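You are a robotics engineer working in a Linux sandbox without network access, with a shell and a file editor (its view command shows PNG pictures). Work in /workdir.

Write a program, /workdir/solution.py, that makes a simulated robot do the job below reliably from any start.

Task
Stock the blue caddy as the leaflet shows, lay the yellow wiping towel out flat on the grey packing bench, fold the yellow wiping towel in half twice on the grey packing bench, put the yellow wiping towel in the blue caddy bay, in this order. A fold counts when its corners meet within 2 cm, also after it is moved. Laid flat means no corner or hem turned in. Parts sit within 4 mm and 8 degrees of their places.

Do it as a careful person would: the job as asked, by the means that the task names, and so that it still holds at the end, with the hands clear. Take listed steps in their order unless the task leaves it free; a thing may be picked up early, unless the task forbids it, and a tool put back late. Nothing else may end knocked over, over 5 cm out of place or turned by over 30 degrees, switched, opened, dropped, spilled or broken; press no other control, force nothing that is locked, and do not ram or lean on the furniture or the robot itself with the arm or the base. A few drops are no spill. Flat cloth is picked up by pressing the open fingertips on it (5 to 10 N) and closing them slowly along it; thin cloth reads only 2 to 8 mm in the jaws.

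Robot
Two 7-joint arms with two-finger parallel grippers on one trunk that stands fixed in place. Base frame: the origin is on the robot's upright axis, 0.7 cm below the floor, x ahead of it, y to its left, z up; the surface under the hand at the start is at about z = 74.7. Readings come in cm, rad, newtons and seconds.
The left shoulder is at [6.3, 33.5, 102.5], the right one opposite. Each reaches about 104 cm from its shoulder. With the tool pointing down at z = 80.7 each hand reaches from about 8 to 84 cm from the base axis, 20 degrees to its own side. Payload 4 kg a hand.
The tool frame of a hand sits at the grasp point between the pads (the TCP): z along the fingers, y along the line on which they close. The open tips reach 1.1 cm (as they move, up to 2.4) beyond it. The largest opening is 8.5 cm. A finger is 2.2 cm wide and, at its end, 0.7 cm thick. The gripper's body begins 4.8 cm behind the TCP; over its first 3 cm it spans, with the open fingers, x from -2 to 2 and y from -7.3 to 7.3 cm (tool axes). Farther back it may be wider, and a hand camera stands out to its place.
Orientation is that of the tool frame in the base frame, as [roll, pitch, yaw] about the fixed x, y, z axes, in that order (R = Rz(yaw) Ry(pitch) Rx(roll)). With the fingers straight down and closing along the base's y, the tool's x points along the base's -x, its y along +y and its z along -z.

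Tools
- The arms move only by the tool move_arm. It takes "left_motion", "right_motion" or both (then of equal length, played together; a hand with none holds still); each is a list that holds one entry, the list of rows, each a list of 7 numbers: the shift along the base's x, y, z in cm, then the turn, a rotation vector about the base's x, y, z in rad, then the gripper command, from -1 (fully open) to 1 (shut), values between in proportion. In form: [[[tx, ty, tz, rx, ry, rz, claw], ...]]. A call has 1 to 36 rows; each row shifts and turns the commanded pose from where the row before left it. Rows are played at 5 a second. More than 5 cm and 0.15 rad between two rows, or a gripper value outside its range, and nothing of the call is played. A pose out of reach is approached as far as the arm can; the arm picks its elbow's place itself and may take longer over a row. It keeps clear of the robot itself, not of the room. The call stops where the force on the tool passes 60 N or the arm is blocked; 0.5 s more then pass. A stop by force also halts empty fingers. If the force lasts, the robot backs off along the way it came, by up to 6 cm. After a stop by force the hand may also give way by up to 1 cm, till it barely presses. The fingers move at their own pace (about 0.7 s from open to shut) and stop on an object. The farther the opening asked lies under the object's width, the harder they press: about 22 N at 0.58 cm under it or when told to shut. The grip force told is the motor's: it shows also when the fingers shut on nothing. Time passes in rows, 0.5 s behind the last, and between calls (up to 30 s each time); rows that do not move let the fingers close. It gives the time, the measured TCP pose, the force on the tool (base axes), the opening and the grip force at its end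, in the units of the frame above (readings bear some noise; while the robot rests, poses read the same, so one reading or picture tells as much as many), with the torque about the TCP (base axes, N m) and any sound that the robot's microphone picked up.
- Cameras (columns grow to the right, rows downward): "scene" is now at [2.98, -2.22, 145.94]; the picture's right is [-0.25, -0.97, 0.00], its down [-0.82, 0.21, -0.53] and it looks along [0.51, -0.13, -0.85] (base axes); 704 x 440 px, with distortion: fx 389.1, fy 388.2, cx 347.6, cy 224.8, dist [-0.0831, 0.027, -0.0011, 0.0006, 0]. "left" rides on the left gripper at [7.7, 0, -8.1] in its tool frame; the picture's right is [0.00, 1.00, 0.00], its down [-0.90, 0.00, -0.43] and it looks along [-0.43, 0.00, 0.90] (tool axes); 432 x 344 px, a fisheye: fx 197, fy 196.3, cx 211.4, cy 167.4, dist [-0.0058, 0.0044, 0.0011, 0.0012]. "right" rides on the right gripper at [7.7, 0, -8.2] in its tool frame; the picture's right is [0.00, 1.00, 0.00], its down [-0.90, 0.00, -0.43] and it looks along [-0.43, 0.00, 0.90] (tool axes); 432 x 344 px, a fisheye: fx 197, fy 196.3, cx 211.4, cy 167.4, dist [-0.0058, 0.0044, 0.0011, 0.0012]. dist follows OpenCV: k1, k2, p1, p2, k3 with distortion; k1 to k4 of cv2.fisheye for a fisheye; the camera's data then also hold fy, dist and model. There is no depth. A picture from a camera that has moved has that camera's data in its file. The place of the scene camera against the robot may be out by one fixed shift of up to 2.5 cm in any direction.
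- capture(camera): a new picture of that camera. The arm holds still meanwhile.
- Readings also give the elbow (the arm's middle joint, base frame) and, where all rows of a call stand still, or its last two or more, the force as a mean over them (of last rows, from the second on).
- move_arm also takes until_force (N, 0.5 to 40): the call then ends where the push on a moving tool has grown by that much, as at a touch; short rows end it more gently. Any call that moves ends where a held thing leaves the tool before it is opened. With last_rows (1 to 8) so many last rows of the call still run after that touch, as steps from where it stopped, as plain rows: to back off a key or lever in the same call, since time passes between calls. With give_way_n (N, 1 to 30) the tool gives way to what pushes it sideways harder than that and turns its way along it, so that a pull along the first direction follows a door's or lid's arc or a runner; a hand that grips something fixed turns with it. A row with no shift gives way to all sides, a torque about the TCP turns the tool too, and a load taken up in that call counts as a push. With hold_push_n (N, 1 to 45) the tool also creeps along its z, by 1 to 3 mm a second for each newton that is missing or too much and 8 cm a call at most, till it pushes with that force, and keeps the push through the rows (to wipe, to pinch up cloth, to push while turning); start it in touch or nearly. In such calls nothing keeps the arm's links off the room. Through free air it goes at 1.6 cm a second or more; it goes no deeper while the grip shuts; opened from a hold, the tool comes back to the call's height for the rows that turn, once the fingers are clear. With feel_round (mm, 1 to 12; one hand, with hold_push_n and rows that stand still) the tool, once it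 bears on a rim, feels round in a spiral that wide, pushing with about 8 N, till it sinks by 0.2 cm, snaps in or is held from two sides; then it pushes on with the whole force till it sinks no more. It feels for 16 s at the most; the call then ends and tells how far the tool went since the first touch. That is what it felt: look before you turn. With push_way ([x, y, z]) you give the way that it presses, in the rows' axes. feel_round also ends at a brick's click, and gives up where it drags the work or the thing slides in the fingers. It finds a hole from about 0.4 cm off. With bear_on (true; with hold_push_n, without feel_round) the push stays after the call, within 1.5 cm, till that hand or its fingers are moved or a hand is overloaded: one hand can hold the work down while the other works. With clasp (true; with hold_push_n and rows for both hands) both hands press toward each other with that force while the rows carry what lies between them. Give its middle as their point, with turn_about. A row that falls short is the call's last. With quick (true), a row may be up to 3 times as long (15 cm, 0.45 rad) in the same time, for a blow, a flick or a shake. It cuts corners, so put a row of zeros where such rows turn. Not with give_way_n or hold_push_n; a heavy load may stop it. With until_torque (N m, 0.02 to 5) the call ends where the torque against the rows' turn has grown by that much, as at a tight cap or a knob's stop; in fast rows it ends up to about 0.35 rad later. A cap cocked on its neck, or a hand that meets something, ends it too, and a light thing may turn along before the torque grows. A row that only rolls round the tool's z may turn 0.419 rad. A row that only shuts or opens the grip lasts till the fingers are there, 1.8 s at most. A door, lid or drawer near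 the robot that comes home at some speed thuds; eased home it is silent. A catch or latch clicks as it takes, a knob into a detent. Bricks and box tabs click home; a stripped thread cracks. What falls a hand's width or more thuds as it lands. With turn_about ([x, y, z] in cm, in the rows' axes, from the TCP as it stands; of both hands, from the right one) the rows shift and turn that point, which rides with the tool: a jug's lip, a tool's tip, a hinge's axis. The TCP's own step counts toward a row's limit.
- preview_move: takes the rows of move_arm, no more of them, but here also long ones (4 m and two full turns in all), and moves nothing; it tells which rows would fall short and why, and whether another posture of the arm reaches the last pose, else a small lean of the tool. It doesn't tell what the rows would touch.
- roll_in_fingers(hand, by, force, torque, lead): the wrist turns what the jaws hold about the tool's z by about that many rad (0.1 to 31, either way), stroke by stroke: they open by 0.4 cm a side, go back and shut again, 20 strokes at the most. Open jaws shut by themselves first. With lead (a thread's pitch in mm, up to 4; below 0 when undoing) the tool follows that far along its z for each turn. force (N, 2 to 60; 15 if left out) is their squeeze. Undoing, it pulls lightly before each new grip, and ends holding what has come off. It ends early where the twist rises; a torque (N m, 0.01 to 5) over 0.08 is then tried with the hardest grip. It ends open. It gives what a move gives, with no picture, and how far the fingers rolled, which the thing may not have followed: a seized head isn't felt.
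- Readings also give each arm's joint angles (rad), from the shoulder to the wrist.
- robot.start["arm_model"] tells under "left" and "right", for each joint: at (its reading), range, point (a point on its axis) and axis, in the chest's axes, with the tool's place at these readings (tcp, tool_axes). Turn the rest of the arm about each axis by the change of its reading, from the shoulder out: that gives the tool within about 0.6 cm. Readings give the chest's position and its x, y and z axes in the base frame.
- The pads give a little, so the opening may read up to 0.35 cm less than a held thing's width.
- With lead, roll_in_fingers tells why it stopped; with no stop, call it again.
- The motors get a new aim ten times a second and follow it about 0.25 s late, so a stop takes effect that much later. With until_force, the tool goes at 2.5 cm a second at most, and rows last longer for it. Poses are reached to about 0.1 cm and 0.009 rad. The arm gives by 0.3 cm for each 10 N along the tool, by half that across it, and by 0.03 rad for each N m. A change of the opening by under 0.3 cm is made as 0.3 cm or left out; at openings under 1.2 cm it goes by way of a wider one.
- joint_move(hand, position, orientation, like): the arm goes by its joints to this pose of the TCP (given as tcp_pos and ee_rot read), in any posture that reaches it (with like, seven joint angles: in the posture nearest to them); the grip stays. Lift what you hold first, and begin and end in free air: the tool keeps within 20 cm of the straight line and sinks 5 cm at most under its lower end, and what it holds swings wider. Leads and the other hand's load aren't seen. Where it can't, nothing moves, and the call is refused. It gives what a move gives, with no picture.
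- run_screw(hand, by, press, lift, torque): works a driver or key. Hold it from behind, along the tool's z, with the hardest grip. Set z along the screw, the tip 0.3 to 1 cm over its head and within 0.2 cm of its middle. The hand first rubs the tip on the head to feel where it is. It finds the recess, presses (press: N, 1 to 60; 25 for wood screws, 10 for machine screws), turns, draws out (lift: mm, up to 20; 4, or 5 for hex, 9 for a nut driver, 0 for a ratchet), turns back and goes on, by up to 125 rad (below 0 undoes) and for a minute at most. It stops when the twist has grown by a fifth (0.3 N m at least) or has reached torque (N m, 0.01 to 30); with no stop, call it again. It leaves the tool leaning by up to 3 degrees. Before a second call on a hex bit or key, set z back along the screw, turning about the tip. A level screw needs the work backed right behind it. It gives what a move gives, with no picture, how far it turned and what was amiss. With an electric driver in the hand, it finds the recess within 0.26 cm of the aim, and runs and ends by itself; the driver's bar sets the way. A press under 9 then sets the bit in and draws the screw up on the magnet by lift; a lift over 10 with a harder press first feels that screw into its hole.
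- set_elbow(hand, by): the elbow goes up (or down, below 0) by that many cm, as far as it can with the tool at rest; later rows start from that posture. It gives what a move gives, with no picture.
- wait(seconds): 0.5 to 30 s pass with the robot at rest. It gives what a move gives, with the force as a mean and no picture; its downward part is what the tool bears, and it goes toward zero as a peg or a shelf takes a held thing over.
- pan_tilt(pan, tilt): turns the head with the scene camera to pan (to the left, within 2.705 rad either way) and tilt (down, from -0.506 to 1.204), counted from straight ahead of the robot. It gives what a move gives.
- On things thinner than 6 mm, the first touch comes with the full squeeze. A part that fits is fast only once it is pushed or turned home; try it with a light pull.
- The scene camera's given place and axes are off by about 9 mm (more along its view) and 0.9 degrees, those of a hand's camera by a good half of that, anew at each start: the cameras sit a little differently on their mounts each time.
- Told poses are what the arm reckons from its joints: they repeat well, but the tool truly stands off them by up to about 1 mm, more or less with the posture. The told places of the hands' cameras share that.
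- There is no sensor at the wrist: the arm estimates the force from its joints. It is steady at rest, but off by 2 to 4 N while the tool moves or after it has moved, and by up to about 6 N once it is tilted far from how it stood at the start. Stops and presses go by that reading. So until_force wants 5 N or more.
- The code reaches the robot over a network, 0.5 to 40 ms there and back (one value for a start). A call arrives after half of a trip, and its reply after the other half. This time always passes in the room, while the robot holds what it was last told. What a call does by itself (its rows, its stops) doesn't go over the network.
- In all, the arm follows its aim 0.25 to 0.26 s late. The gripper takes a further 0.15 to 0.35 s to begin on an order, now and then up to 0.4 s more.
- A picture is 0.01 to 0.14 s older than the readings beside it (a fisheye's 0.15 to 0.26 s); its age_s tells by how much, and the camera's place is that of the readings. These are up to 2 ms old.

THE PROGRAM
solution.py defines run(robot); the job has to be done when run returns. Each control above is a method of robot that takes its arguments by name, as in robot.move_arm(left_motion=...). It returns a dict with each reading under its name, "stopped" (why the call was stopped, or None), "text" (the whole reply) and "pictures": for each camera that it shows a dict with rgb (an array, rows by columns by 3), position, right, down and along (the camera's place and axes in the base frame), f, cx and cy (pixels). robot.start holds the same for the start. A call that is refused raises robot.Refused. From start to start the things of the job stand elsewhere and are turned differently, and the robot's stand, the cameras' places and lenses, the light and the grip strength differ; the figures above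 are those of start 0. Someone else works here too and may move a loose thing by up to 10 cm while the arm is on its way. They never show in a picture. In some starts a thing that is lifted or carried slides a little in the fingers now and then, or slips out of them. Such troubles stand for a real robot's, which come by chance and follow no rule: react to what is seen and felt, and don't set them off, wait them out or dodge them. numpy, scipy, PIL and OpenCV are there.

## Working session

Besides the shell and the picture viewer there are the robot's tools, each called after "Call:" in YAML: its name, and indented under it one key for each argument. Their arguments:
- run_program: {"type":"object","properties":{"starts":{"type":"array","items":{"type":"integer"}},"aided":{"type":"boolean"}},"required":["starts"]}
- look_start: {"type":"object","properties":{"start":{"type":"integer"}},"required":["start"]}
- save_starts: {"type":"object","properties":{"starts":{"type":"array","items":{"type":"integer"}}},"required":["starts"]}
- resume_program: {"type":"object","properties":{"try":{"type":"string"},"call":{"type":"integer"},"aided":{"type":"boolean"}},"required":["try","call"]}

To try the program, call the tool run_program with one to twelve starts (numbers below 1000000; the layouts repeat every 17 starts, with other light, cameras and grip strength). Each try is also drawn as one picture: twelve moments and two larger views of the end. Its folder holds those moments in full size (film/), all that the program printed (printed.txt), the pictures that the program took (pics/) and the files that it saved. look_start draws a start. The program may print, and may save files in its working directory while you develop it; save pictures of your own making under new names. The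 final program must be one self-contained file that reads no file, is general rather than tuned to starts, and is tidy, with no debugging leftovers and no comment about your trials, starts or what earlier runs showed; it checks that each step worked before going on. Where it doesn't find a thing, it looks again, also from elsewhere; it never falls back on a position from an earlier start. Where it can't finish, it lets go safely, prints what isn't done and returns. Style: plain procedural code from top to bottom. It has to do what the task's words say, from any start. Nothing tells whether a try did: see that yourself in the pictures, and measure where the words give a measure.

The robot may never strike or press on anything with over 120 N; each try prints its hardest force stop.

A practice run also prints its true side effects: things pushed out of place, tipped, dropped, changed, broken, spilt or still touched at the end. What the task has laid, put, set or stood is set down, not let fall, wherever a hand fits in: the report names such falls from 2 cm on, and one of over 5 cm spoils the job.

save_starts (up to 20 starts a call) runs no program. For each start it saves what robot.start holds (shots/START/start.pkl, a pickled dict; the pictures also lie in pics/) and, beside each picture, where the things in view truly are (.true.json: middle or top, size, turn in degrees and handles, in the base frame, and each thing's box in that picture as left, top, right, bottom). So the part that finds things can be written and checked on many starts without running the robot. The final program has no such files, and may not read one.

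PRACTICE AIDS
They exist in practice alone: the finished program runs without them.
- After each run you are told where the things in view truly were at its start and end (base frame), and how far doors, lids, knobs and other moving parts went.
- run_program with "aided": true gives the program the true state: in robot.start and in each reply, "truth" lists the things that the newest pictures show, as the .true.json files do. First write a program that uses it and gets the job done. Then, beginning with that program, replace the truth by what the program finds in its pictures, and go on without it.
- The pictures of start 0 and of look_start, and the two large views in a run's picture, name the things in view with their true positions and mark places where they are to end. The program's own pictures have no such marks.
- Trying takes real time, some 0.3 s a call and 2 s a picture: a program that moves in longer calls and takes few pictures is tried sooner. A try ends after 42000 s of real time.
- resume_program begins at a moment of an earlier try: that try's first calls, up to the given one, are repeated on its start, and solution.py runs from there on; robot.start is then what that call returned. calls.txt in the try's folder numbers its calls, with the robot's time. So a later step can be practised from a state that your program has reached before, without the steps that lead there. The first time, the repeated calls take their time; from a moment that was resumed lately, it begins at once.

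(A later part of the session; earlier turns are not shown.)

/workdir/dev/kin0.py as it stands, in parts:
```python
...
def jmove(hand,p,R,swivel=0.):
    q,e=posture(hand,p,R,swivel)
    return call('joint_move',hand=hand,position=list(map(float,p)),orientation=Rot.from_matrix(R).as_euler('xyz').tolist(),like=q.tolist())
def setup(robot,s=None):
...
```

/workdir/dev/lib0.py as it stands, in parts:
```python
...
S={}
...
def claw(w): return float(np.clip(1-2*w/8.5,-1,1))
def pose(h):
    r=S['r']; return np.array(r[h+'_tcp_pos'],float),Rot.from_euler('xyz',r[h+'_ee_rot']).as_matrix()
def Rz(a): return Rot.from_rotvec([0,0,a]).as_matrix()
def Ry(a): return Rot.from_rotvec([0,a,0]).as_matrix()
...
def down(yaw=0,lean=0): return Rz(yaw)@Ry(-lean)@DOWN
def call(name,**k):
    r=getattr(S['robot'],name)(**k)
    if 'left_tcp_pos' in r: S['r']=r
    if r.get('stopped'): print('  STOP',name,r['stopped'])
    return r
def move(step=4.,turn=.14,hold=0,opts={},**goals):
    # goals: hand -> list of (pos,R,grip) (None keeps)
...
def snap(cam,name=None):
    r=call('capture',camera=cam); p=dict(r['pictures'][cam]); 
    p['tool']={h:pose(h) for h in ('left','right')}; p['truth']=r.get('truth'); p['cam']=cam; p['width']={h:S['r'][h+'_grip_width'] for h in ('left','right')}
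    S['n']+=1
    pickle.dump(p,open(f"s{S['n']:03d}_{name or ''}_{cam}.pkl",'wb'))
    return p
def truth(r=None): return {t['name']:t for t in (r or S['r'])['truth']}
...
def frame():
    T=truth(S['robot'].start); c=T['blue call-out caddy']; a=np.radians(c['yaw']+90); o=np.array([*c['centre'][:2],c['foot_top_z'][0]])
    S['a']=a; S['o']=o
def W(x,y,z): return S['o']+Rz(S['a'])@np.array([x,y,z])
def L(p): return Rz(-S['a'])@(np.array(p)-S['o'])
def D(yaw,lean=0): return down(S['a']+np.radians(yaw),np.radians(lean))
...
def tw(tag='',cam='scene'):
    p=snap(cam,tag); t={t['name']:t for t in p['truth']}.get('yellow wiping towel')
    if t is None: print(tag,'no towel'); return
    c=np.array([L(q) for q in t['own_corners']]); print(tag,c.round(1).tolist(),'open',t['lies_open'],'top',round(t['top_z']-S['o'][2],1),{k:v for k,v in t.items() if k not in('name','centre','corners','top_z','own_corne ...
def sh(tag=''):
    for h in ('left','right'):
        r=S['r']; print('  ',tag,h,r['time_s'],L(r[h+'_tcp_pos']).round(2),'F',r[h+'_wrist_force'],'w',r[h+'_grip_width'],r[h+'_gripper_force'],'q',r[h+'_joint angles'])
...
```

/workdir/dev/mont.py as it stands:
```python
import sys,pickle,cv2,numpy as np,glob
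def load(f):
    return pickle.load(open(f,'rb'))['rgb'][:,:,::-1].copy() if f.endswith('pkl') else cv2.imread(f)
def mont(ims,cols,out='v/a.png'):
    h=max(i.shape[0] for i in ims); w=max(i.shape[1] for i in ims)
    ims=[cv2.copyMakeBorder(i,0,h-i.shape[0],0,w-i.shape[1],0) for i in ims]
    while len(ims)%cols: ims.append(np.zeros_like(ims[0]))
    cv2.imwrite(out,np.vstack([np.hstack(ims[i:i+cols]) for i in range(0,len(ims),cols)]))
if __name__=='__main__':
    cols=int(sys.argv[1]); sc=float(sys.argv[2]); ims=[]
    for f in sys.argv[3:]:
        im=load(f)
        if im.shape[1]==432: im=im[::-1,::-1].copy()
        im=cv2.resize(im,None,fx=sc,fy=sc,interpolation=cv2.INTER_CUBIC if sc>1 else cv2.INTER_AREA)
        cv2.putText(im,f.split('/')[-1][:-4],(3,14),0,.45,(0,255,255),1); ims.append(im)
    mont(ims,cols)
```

```bash
cd /workdir; grep -v "left" runs/004_start0/log.txt; python3 dev/mont.py 4 .9 runs/004_start0/s00{2,3,4,6,7,8,9}* runs/004_start0/s01{0,1,2,3}*; cp v/a.png v/b.png;  python3 dev/mont.py 2 1 runs/004_start0/s0{05,14}*
```

```text
start [[-1.4, -29.8, 0.3], [-9.8, -24.7, 0.3], [-3.1, -17.4, 2.3], [9.2, -37.9, 0.3]] open 0.3 top 6.9 {}
    right 5.4 [ -3.77 -30.93  31.08] F [0.1, 0.2, 0.8] w 8.53 0.0 q [0.079, 0.377, -0.621, 1.428, 0.22, 1.405, 2.438]
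    right 17.2 [  5.03 -36.02  28.01] F [0.2, 0.5, -0.4] w 8.53 0.1 q [0.33, 0.456, 0.026, 1.326, -0.014, 1.361, -1.438]
    right 19.1 [  9.21 -36.8    7.96] F [-0.4, 0.1, 1.8] w 4.05 0.1 q [0.201, 0.719, 0.044, 1.581, -0.267, 0.815, -1.648]
over [[-1.4, -29.8, 0.3], [-9.8, -24.7, 0.3], [-3.1, -17.4, 2.3], [9.2, -37.9, 0.3]] open 0.3 top 6.9 {}
  STOP move_arm stopped in row 13 (right hand): the force on the tool changed by as much as was asked; the commanded pose now lies on the row's line, as far along as the tool got
   touch right 22.4 [  9.25 -36.69   2.56] F [0.0, -0.7, 4.8] w 3.08 1.7 q [0.19, 0.812, 0.028, 1.611, -0.295, 0.695, -1.606]
touch [[-1.4, -29.8, 0.3], [-9.8, -24.7, 0.3], [-3.1, -17.4, 2.3], [9.5, -38.1, 0.3]] open 0.29 top 6.9 {}
   shut right 25.8 [  9.24 -36.69   2.65] F [0.4, 0.1, 4.3] w 0.33 21.7 q [0.192, 0.81, 0.03, 1.611, -0.295, 0.698, -1.609]
shut [[-1.4, -29.8, 0.3], [-9.8, -24.7, 0.3], [-2.9, -17.3, 2.1], [9.3, -38.2, 0.7]] open 0.28 top 6.9 {}
   up right 30.5 [ -2.03 -28.04  45.67] F [2.1, -1.4, -0.8] w 0.33 21.6 q [0.628, 0.419, 0.202, 0.817, -0.087, 1.909, -2.124]
up [[-0.5, -26.4, 12.6], [-3.9, -18.8, 0.3], [-3.6, -34.5, 15.6], [-2.0, -29.9, 44.1]] open 0.16 top 44.1 {}
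    right 32.0 [ -2.03 -28.05  45.67] F [0.3, -1.8, 0.5] w 0.33 21.3 q [0.628, 0.419, 0.202, 0.817, -0.087, 1.909, -2.124]
y90 [[-0.6, -25.9, 12.6], [-3.9, -18.8, 0.3], [-4.3, -33.7, 15.4], [-2.0, -29.9, 44.0]] open 0.15 top 44.0 {}
y120 [[0.5, -26.3, 11.5], [-5.9, -20.7, 0.7], [-2.0, -37.6, 13.3], [-1.2, -29.5, 44.3]] open 0.15 top 44.3 {}
y150 [[2.4, -25.4, 11.4], [-6.0, -20.8, 0.7], [-1.1, -36.6, 13.2], [-0.9, -28.7, 44.5]] open 0.15 top 44.5 {}
y180 [[-1.7, -24.2, 11.4], [-7.3, -23.2, 0.6], [4.4, -34.0, 13.2], [-0.8, -28.1, 44.6]] open 0.14 top 44.6 {}
y210 [[-5.4, -27.2, 11.6], [-6.8, -29.0, 0.4], [6.0, -23.9, 13.1], [-0.9, -27.4, 44.6]] open 0.13 top 44.6 {}
y240 [[-4.9, -29.4, 11.8], [-4.8, -31.1, 0.4], [1.9, -19.8, 13.1], [-1.5, -26.9, 44.6]] open 0.12 top 44.6 {}
y270 [[-3.1, -31.3, 12.0], [-1.5, -31.7, 0.4], [-4.7, -19.6, 12.9], [-2.1, -26.7, 44.6]] open 0.12 top 44.6 {}
y300 [[-0.9, -30.9, 12.1], [0.5, -30.4, 0.4], [-8.8, -22.4, 12.8], [-2.7, -26.8, 44.7]] open 0.12 top 44.7 {}
up2 [[-1.0, -31.0, 12.1], [0.5, -30.4, 0.4], [-8.8, -22.4, 12.9], [-2.7, -26.8, 44.7]] open 0.12 top 44.7 {}
91.3626639842987
```

View /workdir/v/b.png

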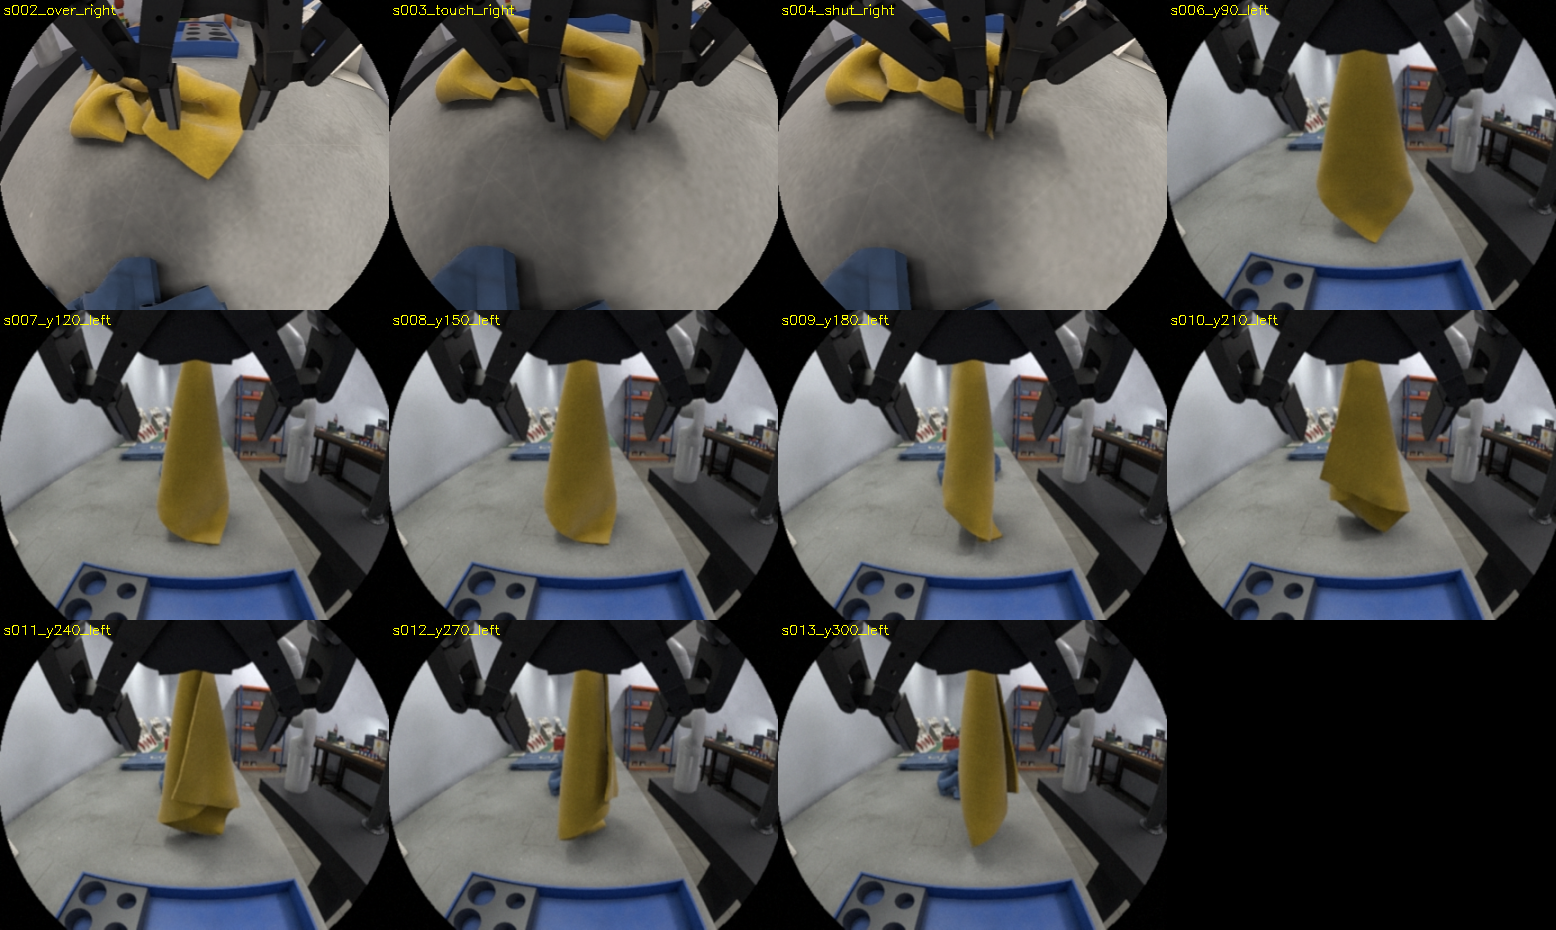

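View /workdir/v/a.png

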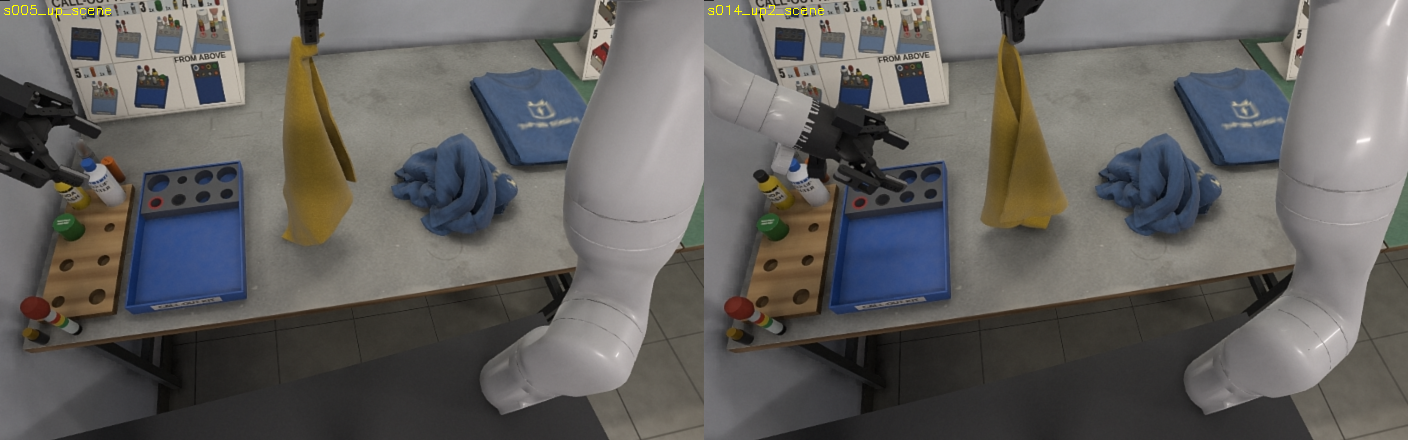

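```bash
cd /workdir; cat >> dev/kin0.py <<'E'
def pinch(h,xy,R,w=4,z0=8,f=6):
    move(**{h:(W(xy[0],xy[1],z0),R,claw(w))},hold=1)
    move(**{h:(W(xy[0],xy[1],4),R,None)})
    move(**{h:(W(xy[0],xy[1],1.),None,None)},step=.3,opts=dict(until_force=f)); a=S['r']
    move(**{h:[(None,None,claw(w*k)) for k in (.6,.3,0)]},hold=1); r=S['r']
    print('  pinch',h,L(a[h+'_tcp_pos']).round(2),a[h+'_wrist_force'],a[h+'_grip_width'],'->',L(r[h+'_tcp_pos']).round(2),r[h+'_wrist_force'],r[h+'_grip_width'])
def U(v): v=np.array(v,float); return v/np.linalg.norm(v)
def LP(h): return L(pose(h)[0])
def up(h,dz,g=None): return (pose(h)[0]+[0,0,dz],None,g)
def ang(v): return np.degrees(np.arctan2(v[1],v[0]))
def proj(p,X):
    Rm=np.array([p['right'],p['down'],p['along']]); c=(np.asarray(X,float)-p['position'])@Rm.T; k=p['dist']
    if p['model']=='fisheye':
        r=np.hypot(c[...,0],c[...,1])+1e-9; t=np.arctan2(r,c[...,2]); t2=t*t; s=t*(1+t2*(k[0]+t2*(k[1]+t2*(k[2]+t2*k[3]))))/r; x,y=c[...,0]*s,c[...,1]*s
    else:
        x,y=c[...,0]/c[...,2],c[...,1]/c[...,2]; r2=x*x+y*y; s=1+r2*(k[0]+r2*(k[1]+r2*k[4])); x,y=x*s+2*k[2]*x*y+k[3]*(r2+2*x*x),y*s+k[2]*(r2+2*y*y)+2*k[3]*x*y
    return np.stack([p['cx']+p['f']*x,p['cy']+p['fy']*y],-1)
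E
sed -i "s/if r.get('stopped'): print('  STOP',name,r\['stopped'\])/if r.get('stopped') and 'as was asked' not in r['stopped']: print('  STOP',name,r['stopped'])/" dev/base0.py
cat dev/base0.py dev/kin0.py > dev/lib0.py
cat > dev/e4.py <<'E'
def run(robot):
    setup(robot); t=time.time()
    c=tw('start')
    jmove('left',W(0,5,32),D(-90,0)); jmove('right',W(5,-36,28),D(120,0))
    pinch('right',c[3][:2]+[0,1.2],D(90,10))
    move(right=[(W(4,-30,25),D(90,0),None),(W(10,-25,50),D(90,0),None)],step=3,hold=5); tw('up')
    move(right=[(W(12,-24,46),D(90,0),None),(W(-8,-34,24),D(90,0),None),(W(-16,-38,17),D(90,0),None)],step=2,hold=2); c=tw('kite')
    B=c[1][:2]; d=U(LP('right')[:2]-B); e=Rz(np.radians(45))[:2,:2]@d; n=Rz(np.radians(-45))[:2,:2]@d
    P=B+6*e+1.2*n
    move(left=(W(*P,16),D(-110,0),claw(4)),hold=1); tw('kite','left')
    pinch('left',P,D(-110,10))
    move(left=(W(4,-16,32),None,None),right=(W(-17,-38,32),None,None),step=2,hold=2); tw('tri0'); sh()
    move(left=(W(8,-13,32),None,None),right=(W(-18,-39,32),None,None),step=1,hold=2); tw('tri1'); sh(); tw('tri1','left')
    a,b=np.array([10,-16]),np.array([-16,-42]); v=U([-1,1])
    move(left=[(W(*(a+v*s),z),None,None) for s,z in ((19,32),(19,27),(0,4))],right=[(W(*(b+v*s),z),None,None) for s,z in ((19,32),(19,27),(0,4))],step=1.5,hold=2); tw('tri2'); sh()
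    move(left=[(None,None,claw(4)),up('left',16)]); move(left=(W(-10,-15,20),D(-90,-10),None),hold=1); c=tw('tri3'); tw('tri3','left')
    print(time.time()-t)
E
cat dev/lib0.py dev/e4.py > solution.py
```

```text
(no output)
```

Call:
run_program:
  starts: [0]
  aided: true

```text
start 0: the program ran to its end; ended at 56 s after 29 calls; force stops 0; side effects: wiping towel is still touched; picture: runs/005_start0/film.png
truly, at the start (base frame, cm): soda wash bottle middle [64.7, 42.7, 81.0], turned -95.0 degrees; top-up water bottle middle [63.9, 35.1, 82.0], turned -95.0 degrees; terminal grease tub middle [56.7, 43.4, 77.9], turned -95.0 degrees; bulb hydrometer middle [34.7, 41.7, 81.9], turned 45.0 degrees; spare fuse tube middle [71.1, 35.2, 78.1], turned 46.0 degrees; plus post adapter middle [72.3, 40.0, 77.1], turned 159.0 degrees; minus post adapter middle [34.4, 47.9, 77.1], turned 95.0 degrees; terminal brush middle [77.8, 42.0, 79.0], turned -149.0 degrees; yellow wiping towel middle [48.9, -7.4, 76.6], its own corners [[46.9, -11.0, 75.0], [39.0, -5.2, 75.0], [46.3, 1.5, 77.0], [56.8, -20.0, 75.0]], 30% lying open; grey packing bench top [66.8, -20.2, 74.7], turned -95.0 degrees; blue caddy bay top [45.4, 19.1, 75.2], turned -95.0 degrees; supplies stand middle [52.4, 40.0, 75.7], turned -95.0 degrees; blue call-out caddy middle [50.9, 18.6, 76.5], turned -95.0 degrees; blue work t-shirt middle [46.6, -39.7, 78.8], its own corners (two of the hem, then the upper outer ends) [[52.2, -26.7, 74.9], [48.4, -39.9, 74.8], [39.7, -30.5, 75.0], [55.0, -33.5, 74.8]], the middle of its top edge [44.4, -53.5, 75.6], 13% lying open
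truly, at the end (base frame, cm): soda wash bottle middle [64.7, 42.7, 81.0], turned -95.0 degrees; top-up water bottle middle [63.9, 35.1, 82.0], turned -95.0 degrees; terminal grease tub middle [56.7, 43.4, 77.9], turned -95.0 degrees; bulb hydrometer middle [34.7, 41.7, 81.9], turned 45.0 degrees; spare fuse tube middle [71.1, 35.2, 78.1], turned 46.0 degrees; plus post adapter middle [72.3, 40.0, 77.1], turned 159.0 degrees; minus post adapter middle [34.4, 47.9, 77.1], turned 95.0 degrees; terminal brush middle [77.8, 42.0, 79.0], turned -149.0 degrees; yellow wiping towel middle [43.0, -4.2, 75.9], its own corners [[41.1, 5.5, 75.2], [54.6, 4.0, 78.8], [38.7, 4.9, 75.0], [31.2, -23.6, 77.2]], 42% lying open; grey packing bench top [66.8, -20.2, 74.7], turned -95.0 degrees; blue caddy bay top [45.4, 19.1, 75.2], turned -95.0 degrees; blue work t-shirt middle [46.6, -39.7, 78.8], its own corners (two of the hem, then the upper outer ends) [[52.2, -26.7, 74.9], [48.4, -39.9, 74.8], [39.7, -30.5, 75.0], [55.0, -33.5, 74.8]], the middle of its top edge [44.4, -53.5, 75.6], 13% lying open; blue call-out caddy middle [50.9, 18.6, 76.5], turned -95.0 degrees; supplies stand middle [52.4, 40.0, 75.7], turned -95.0 degrees
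```

```bash
cd /workdir; cat > dev/tv.py <<'E'
# montage: scene pictures cropped round the towel, hand pictures whole
import sys,pickle,cv2,numpy as np,glob,os
sys.path.insert(0,'dev')
from lib0 import *
from mont import mont
run=glob.glob(f'runs/{int(sys.argv[1]):03d}_*')[0]; cols=int(sys.argv[2]); ims=[]
st=run.split('_')[1]; S.update(pickle.load(open(sorted(glob.glob(f'runs/*_{st}/frame.pkl'))[-1],'rb')))
fs=sorted(glob.glob(run+'/s[0-9]*.pkl'))
if sys.argv[3:]: fs=[f for f in fs if int(os.path.basename(f)[1:4]) in map(int,sys.argv[3:])]
for f in fs:
    p=pickle.load(open(f,'rb')); im=p['rgb'][:,:,::-1]
    if p['cam']=='scene':
        u,v=proj(p,W(0,-24,8)); k=1.3*389/p['f']
        im=cv2.warpAffine(im,np.array([[k,0,190-k*u],[0,k,150-k*v]]),(380,300),flags=cv2.INTER_CUBIC)
    else: im=cv2.resize(im[::-1,::-1],(380,300),interpolation=cv2.INTER_AREA)
    cv2.putText(im,f.split('/')[-1][1:-4],(3,14),0,.45,(0,255,255),1); ims.append(im)
mont(ims,cols)
E
cat runs/005_start0/log.txt; python3 dev/tv.py 5 4 3 4 5 6 7 8 9 10
```

```text
start [[-1.4, -29.8, 0.3], [-9.8, -24.7, 0.3], [-3.1, -17.4, 2.3], [9.2, -37.9, 0.3]] open 0.3 top 6.9 {}
  pinch right [  9.32 -36.72   2.51] [0.0, -0.5, 3.3] 4.05 -> [  9.23 -36.73   2.67] [-0.2, -0.5, 5.7] 0.28
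up [[12.3, -27.0, 8.4], [-2.5, -18.8, 0.3], [11.3, -34.3, 10.2], [8.2, -28.2, 41.0]] open 0.21 top 41.0 {}
kite [[10.7, -23.6, 8.9], [-1.8, -18.5, 0.3], [9.8, -32.9, 10.0], [8.3, -28.2, 41.1]] open 0.19 top 41.1 {}
kite [[11.4, -24.9, 8.7], [-1.8, -18.5, 0.3], [9.6, -34.7, 10.5], [8.3, -28.2, 41.1]] open 0.19 top 41.1 {}
  pinch left [  4.43 -19.03   2.73] [0.2, -0.4, 2.5] 3.95 -> [  4.47 -19.01   2.91] [1.1, -1.1, 5.1] 0.35
tri0 [[-2.2, -20.8, 12.0], [0.4, -14.9, 28.7], [-4.2, -23.1, 6.1], [-17.0, -39.6, 30.5]] open 0.22 top 30.5 {}
    left 41.9 [  3.91 -16.01  31.69] F [0.4, -0.3, 0.2] w 0.35 22.1 q [0.41, 0.632, -0.145, 0.934, -0.094, 1.567, -1.662]
    right 41.9 [-17.02 -37.95  31.95] F [0.6, 0.1, 0.6] w 0.28 21.4 q [0.496, -0.042, -0.056, 1.834, 0.003, 1.344, -2.211]
tri1 [[-0.3, -20.8, 11.9], [4.4, -12.0, 28.8], [-1.3, -23.5, 8.4], [-18.0, -40.7, 30.5]] open 0.22 top 30.5 {}
    left 44.0 [  8.03 -13.03  32.01] F [0.6, -0.9, 0.1] w 0.35 21.7 q [0.342, 0.723, -0.162, 0.759, -0.073, 1.663, -1.606]
    right 44.0 [-18.05 -39.05  31.99] F [1.5, 1.1, 0.8] w 0.28 22.2 q [0.489, -0.079, -0.052, 1.868, 0.002, 1.347, -2.199]
tri1 [[-0.2, -20.8, 11.9], [4.4, -12.1, 28.8], [-1.2, -23.5, 8.4], [-18.0, -40.7, 30.5]] open 0.22 top 30.5 {}
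tri2 [[-8.5, -13.9, 0.6], [7.4, -15.2, 4.1], [-11.0, -14.7, 0.3], [-16.0, -43.8, 2.6]] open 0.41 top 4.4 {}
    left 52.4 [  9.93 -16.01   4.05] F [0.1, -0.7, 1.8] w 0.35 22.0 q [0.377, 0.988, -0.133, 1.148, -0.08, 1.007, -1.541]
    right 52.4 [-16.05 -42.01   4.  ] F [1.2, -2.1, 1.7] w 0.28 21.7 q [0.34, 0.475, -0.096, 2.4, 0.183, 0.267, -2.26]
tri3 [[-8.6, -13.9, 0.5], [5.0, -14.2, 4.1], [-11.0, -14.7, 0.3], [-15.9, -43.8, 2.5]] open 0.42 top 4.5 {}
tri3 [[-8.6, -13.9, 0.5], [5.0, -14.2, 4.1], [-11.0, -14.7, 0.3], [-15.9, -43.8, 2.5]] open 0.42 top 4.5 {}
127.58244347572327
```

View /workdir/v/a.png

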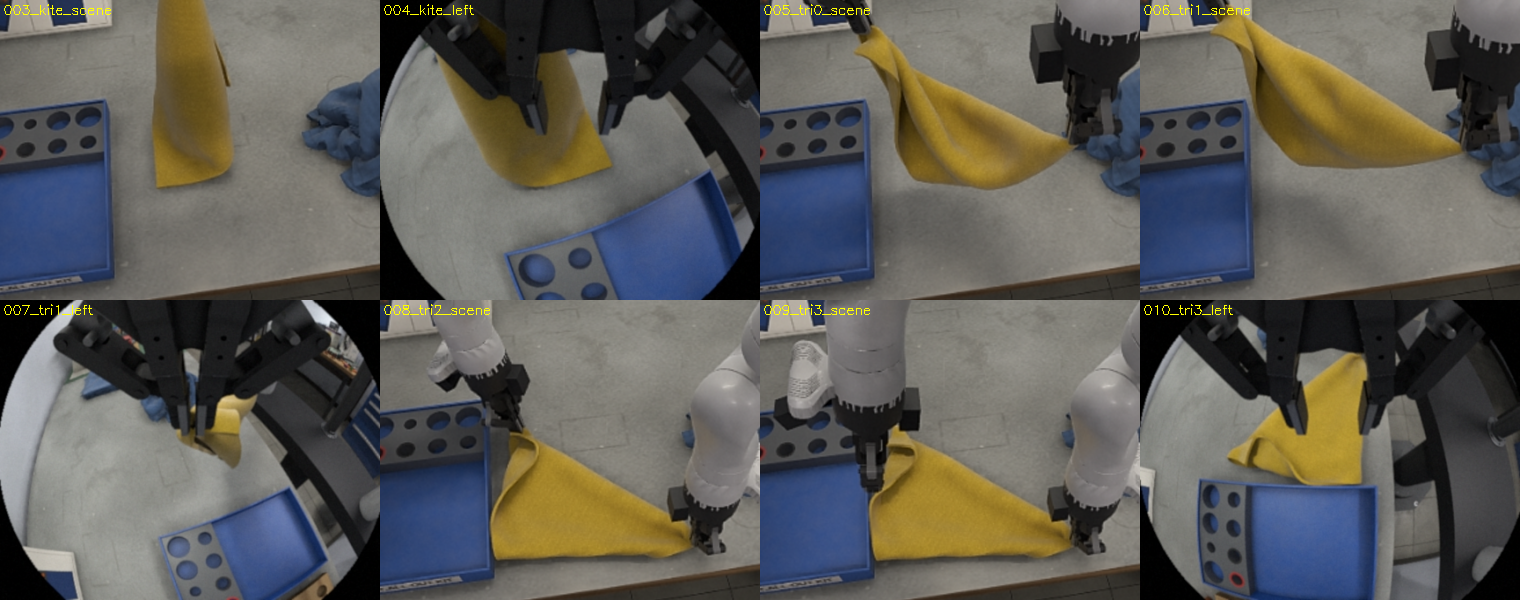

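```bash
cd /workdir; python3 - <<'E'
s=open('dev/base0.py').read()
s=s.replace("""    return r
def move(""","""    x=[l for l in r['text'].split('\\n') if not l.startswith(('time_s','left_','right_','chest','head pan','taken','left joints allow','right joints allow')) and 'as was asked' not in l]
    if x: print('  NOTE',name,x)
    return r
def move(""")
open('dev/base0.py','w').write(s)
E
cat dev/base0.py dev/kin0.py > dev/lib0.py
cat > dev/e5.py <<'E'
def run(robot):
    setup(robot); t=time.time()
    jmove('right',W(-2,-32,36),D(90,62))
    jmove('left',W(-2,0,28),D(180,0))
    for y,w in ((180,8.5),(90,8.5),(90,5),(90,2.5),(90,0),(135,4),(180,4),(270,4)):
        move(left=(None,D(y),claw(w)),hold=2); snap('right','hand')
    move(left=(None,D(180),-1)); jmove('right',W(-10,-50,36),D(120,0))
    for x in (26,10,-6,-18):
        move(left=(W(x,18,22),D(90,-10),-1),hold=1); snap('left','items')
    for x in (-18,-6,6,18,26):
        move(left=[(W(x,6,22),D(90,25),-1),(W(x,6,10),D(90,25),-1)],hold=1); snap('left','low'); move(left=up('left',12))
    for n,t in truth(robot.start).items():
        if 'foot_top_z' in t and t['size'][0]<6:
            c=L(t['centre']); top=t['foot_top_z'][1]-S['o'][2]
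            move(left=(W(c[0],min(c[1],24),19),D(90,0),-1),hold=1); snap('left',n.replace(' ',''))
    sh()
    move(left=(W(-5,22,30),D(90,60),1),hold=2)
    move(left=(W(-5,40,30),D(90,60),1),step=.5,opts=dict(until_force=5)); sh('wall'); snap('left','wall')
    move(left=(W(-5,22,30),D(90,60),1))
E
cat dev/lib0.py dev/e5.py > solution.py
```

```text
(no output)
```

Call:
run_program:
  starts: [4]
  aided: true

```text
start 4: the program ran to its end; ended at 88 s after 63 calls; force stops 0; side effects: none; picture: runs/006_start4/film.png
truly, at the start (base frame, cm): soda wash bottle middle [62.4, 48.5, 79.8], turned -87.0 degrees; top-up water bottle middle [62.8, 40.9, 80.8], turned -87.0 degrees; terminal grease tub middle [54.4, 48.0, 76.7], turned -87.0 degrees; bulb hydrometer middle [54.8, 40.4, 81.2], turned -87.0 degrees; spare fuse tube middle [46.4, 47.6, 77.4], turned -87.0 degrees; plus post adapter middle [73.7, 35.5, 75.9], turned 34.0 degrees; minus post adapter middle [31.5, 40.0, 75.9], turned 2.0 degrees; terminal brush middle [38.8, 39.5, 78.3], turned -87.0 degrees; yellow wiping towel middle [54.7, -3.1, 75.5], its own corners [[53.2, -7.1, 73.8], [44.5, -2.6, 73.8], [50.6, 5.2, 75.8], [64.5, -14.3, 73.8]], 30% lying open; grey packing bench top [74.4, -12.9, 73.6], turned -86.0 degrees; blue caddy bay top [46.8, 22.4, 74.0], turned -86.0 degrees; supplies stand middle [50.6, 44.0, 74.5], turned -87.0 degrees; blue call-out caddy middle [52.3, 22.8, 75.3], turned -86.0 degrees; blue work t-shirt middle [57.6, -35.5, 77.7], its own corners (two of the hem, then the upper outer ends) [[61.0, -21.6, 73.7], [59.5, -35.4, 73.7], [49.4, -27.5, 73.8], [65.0, -28.0, 73.6]], the middle of its top edge [57.8, -49.4, 74.4], 13% lying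 open
truly, at the end (base frame, cm): soda wash bottle middle [62.4, 48.5, 79.8], turned -87.0 degrees; top-up water bottle middle [62.8, 40.9, 80.8], turned -87.0 degrees; terminal grease tub middle [54.4, 48.0, 76.7], turned -87.0 degrees; bulb hydrometer middle [54.8, 40.4, 81.2], turned -87.0 degrees; spare fuse tube middle [46.4, 47.6, 77.4], turned -87.0 degrees; plus post adapter middle [73.7, 35.5, 75.9], turned 34.0 degrees; minus post adapter middle [31.5, 40.0, 75.9], turned 2.0 degrees; terminal brush middle [38.8, 39.5, 78.3], turned -87.0 degrees; yellow wiping towel middle [54.7, -3.1, 75.5], its own corners [[53.2, -7.1, 73.8], [44.5, -2.6, 73.8], [50.6, 5.2, 75.8], [64.5, -14.3, 73.8]], 30% lying open; grey packing bench top [74.4, -12.9, 73.6], turned -86.0 degrees; blue caddy bay top [46.8, 22.4, 74.0], turned -86.0 degrees; supplies stand middle [50.6, 44.0, 74.5], turned -87.0 degrees; blue work t-shirt middle [57.6, -35.5, 77.7], its own corners (two of the hem, then the upper outer ends) [[61.0, -21.6, 73.7], [59.5, -35.4, 73.7], [49.4, -27.5, 73.8], [65.0, -28.0, 73.6]], the middle of its top edge [57.8, -49.4, 74.4], 13% lying open; blue call-out caddy middle [52.3, 22.8, 75.3], turned -86.0 degrees
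```

```bash
cd /workdir; cat runs/006_start4/log.txt; cat > t.py <<'E'
import sys,glob; sys.path.insert(0,'dev')
from lib0 import *
from mont import mont
fs=sorted(glob.glob('runs/006*/s00[1-8]*')); ims=[]
for f,ax in zip([fs[i] for i in (0,1,2,4)],(0,1,1,1)):
    p=pickle.load(open(f,'rb')); t,R=p['tool']['left']; k=16
    u,v=np.meshgrid(np.arange(-12*k,12*k)/k,np.arange(-28*k,4*k)/k)
    m=proj(p,t+u[...,None]*R[:,ax]+v[...,None]*R[:,2]).astype('f4')
    im=cv2.remap((255*(p['rgb'][:,:,::-1]/255)**.6).astype('u1'),m[...,0],m[...,1],cv2.INTER_CUBIC)
    for a in range(-12,13,2):
        for b in range(-28,5,2): cv2.circle(im,((a+12)*k,(b+28)*k),1 if a and b else 2,(0,0,255) if a%10 and b%10 else (0,255,0),-1)
    ims.append(im)
mont(ims,4,'v/b.png')
E
python3 t.py; python3 dev/mont.py 3 1.2 runs/006*/s0{10,11,13,14,15,16}*
```

```text
  NOTE move_arm ['left hand out of reach, approached as far as the arm can: row 12 (row 12: joint 4 at its end (1 is at the shoulder); short by 2.3 cm and 0.105 rad)']
  NOTE move_arm ['left hand out of reach, approached as far as the arm can: row 2 (row 2: joint 4 at its end (1 is at the shoulder); short by 1.2 cm and 0.0 rad)']
  NOTE move_arm ['left hand out of reach, approached as far as the arm can: row 1 (row 1: joint 4 at its end (1 is at the shoulder); short by 3.2 cm and 0.0 rad)']
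    left 79.8 [-12.24  17.57  19.01] F [-0.6, -1.1, -1.0] w 8.51 0.0 q [-0.571, 0.258, -0.454, 2.025, 0.147, 0.89, 1.536]
    right 79.8 [-10.02 -49.99  36.  ] F [-0.8, -0.9, -0.8] w 8.51 0.0 q [0.164, 0.209, 0.045, 1.463, -0.009, 1.468, -1.098]
   wall left 86.7 [-5.   30.25 29.95] F [-0.9, -4.3, 0.8] w 0.0 23.4 q [-0.014, 0.476, -0.255, 1.848, 1.093, 1.48, 0.759]
   wall right 86.7 [-10.02 -49.98  35.99] F [-1.0, -0.8, -0.3] w 8.51 0.2 q [0.164, 0.211, 0.045, 1.463, -0.009, 1.468, -1.098]
```

View /workdir/v/b.png

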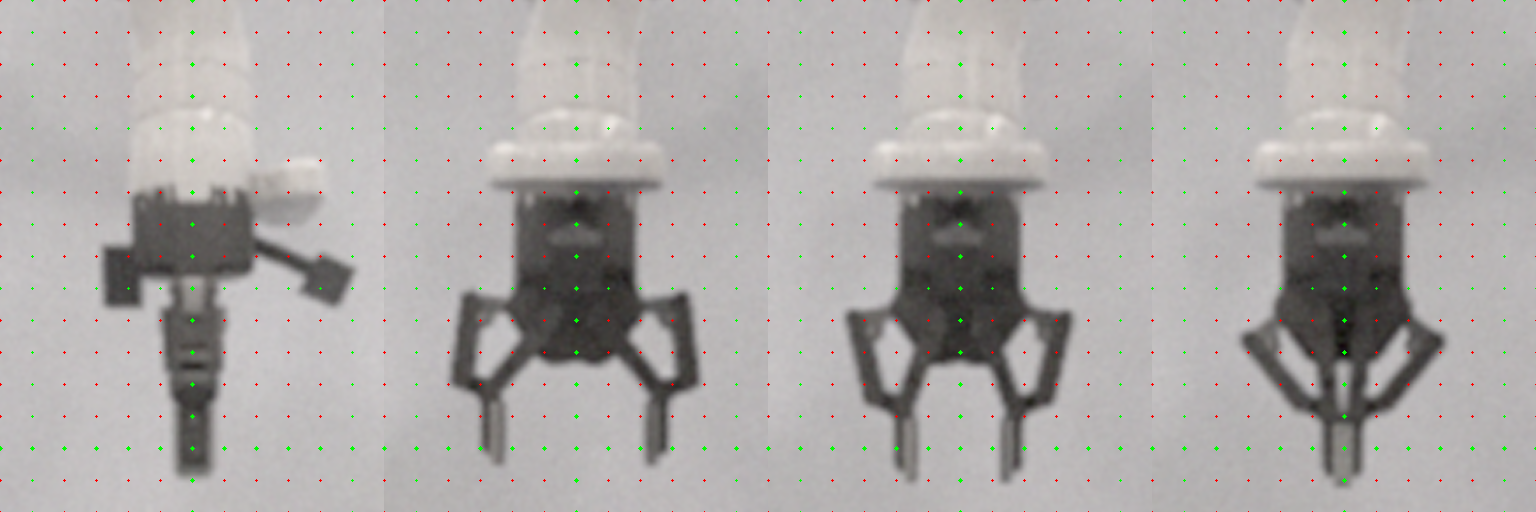

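View /workdir/v/a.png

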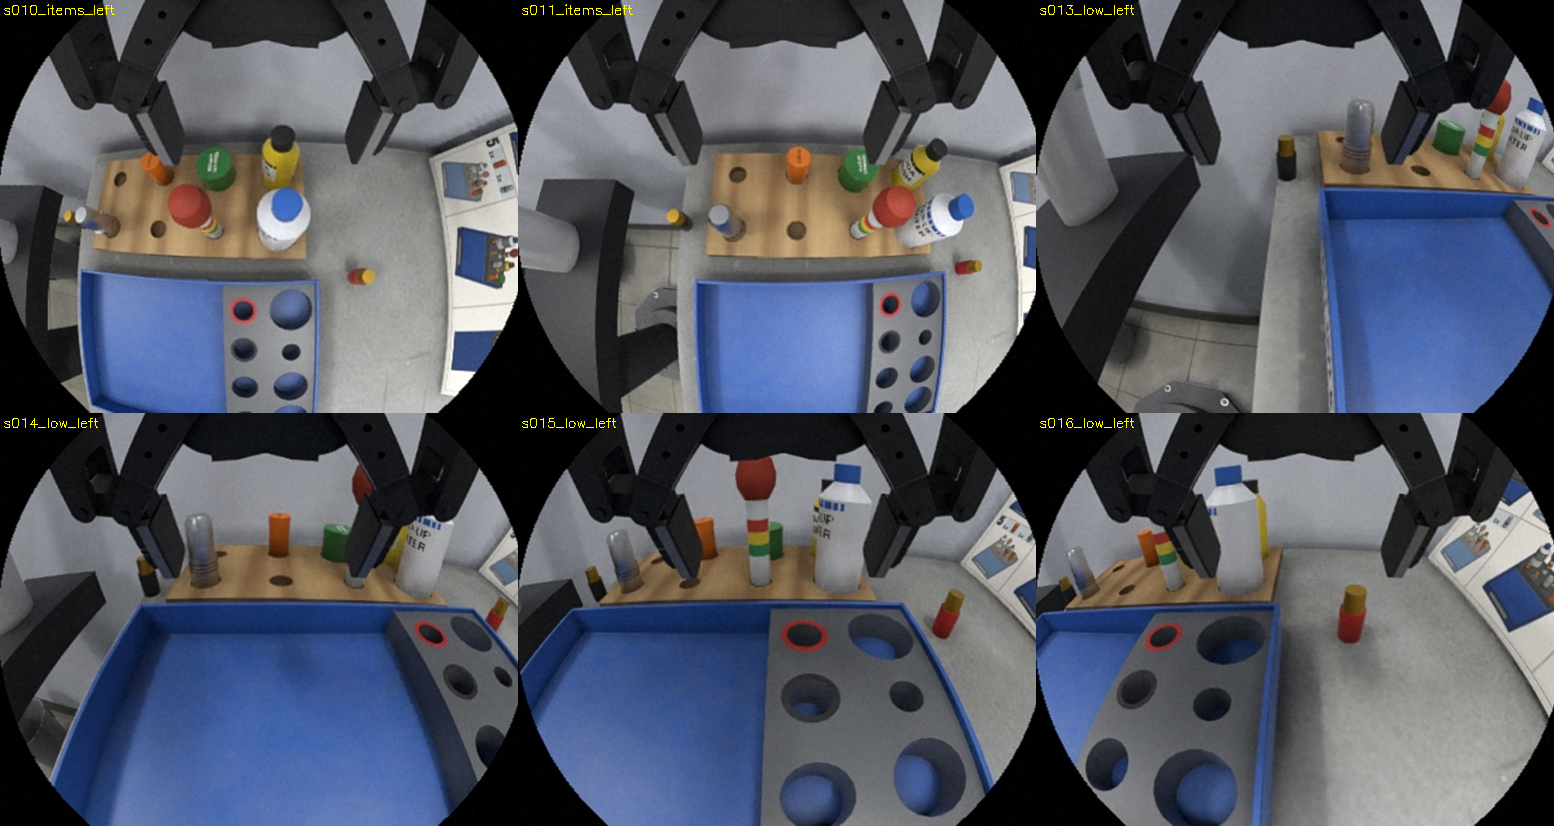

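```bash
cd /workdir; cat > dev/e6.py <<'E'
def run(robot):
    setup(robot); t=time.time()
    jmove('right',W(-12,-52,36),D(150,0))
    jmove('left',W(0,0,24),D(180,0)); snap('left','cal')
    for p,y,l in (((8,0,11),180,-20),((8,-2,11),130,-10),((10,-1,12),90,-20),((10,0,11),50,0),((8,-3,12),90,20),((6,0,12),180,20)):
        move(left=(W(*p),D(y,l),-1),hold=2); snap('left','cal')
    move(left=up('left',12))
    for x,y in ((-18,22),(-6,24),(8,24),(22,24),(30,14)):
        R=Rz(S['a'])@Ry(-np.radians(max(0,x)*.9))@down(np.pi/2,-.15)
        move(left=(W(x,y,20),R,-1),hold=2); snap('left','items')
    for x in (26,12,-2,-16):
        R=Rz(S['a'])@Ry(-np.radians(max(0,x)*.9))@down(np.pi/2,.3)
        move(left=(W(x,8,20),R,-1),hold=2); snap('left','mid')
    for x in (-18,-10,-2,6,14,22):
        R=Rz(S['a'])@Ry(-np.radians(max(0,x)*.7))@down(np.pi/2,.75)
        move(left=[(W(x,5,20),R,-1),(W(x,5,9),R,-1)],hold=2); snap('left','low'); move(left=up('left',11))
E
cat dev/lib0.py dev/e6.py > solution.py
```

```text
(no output)
```

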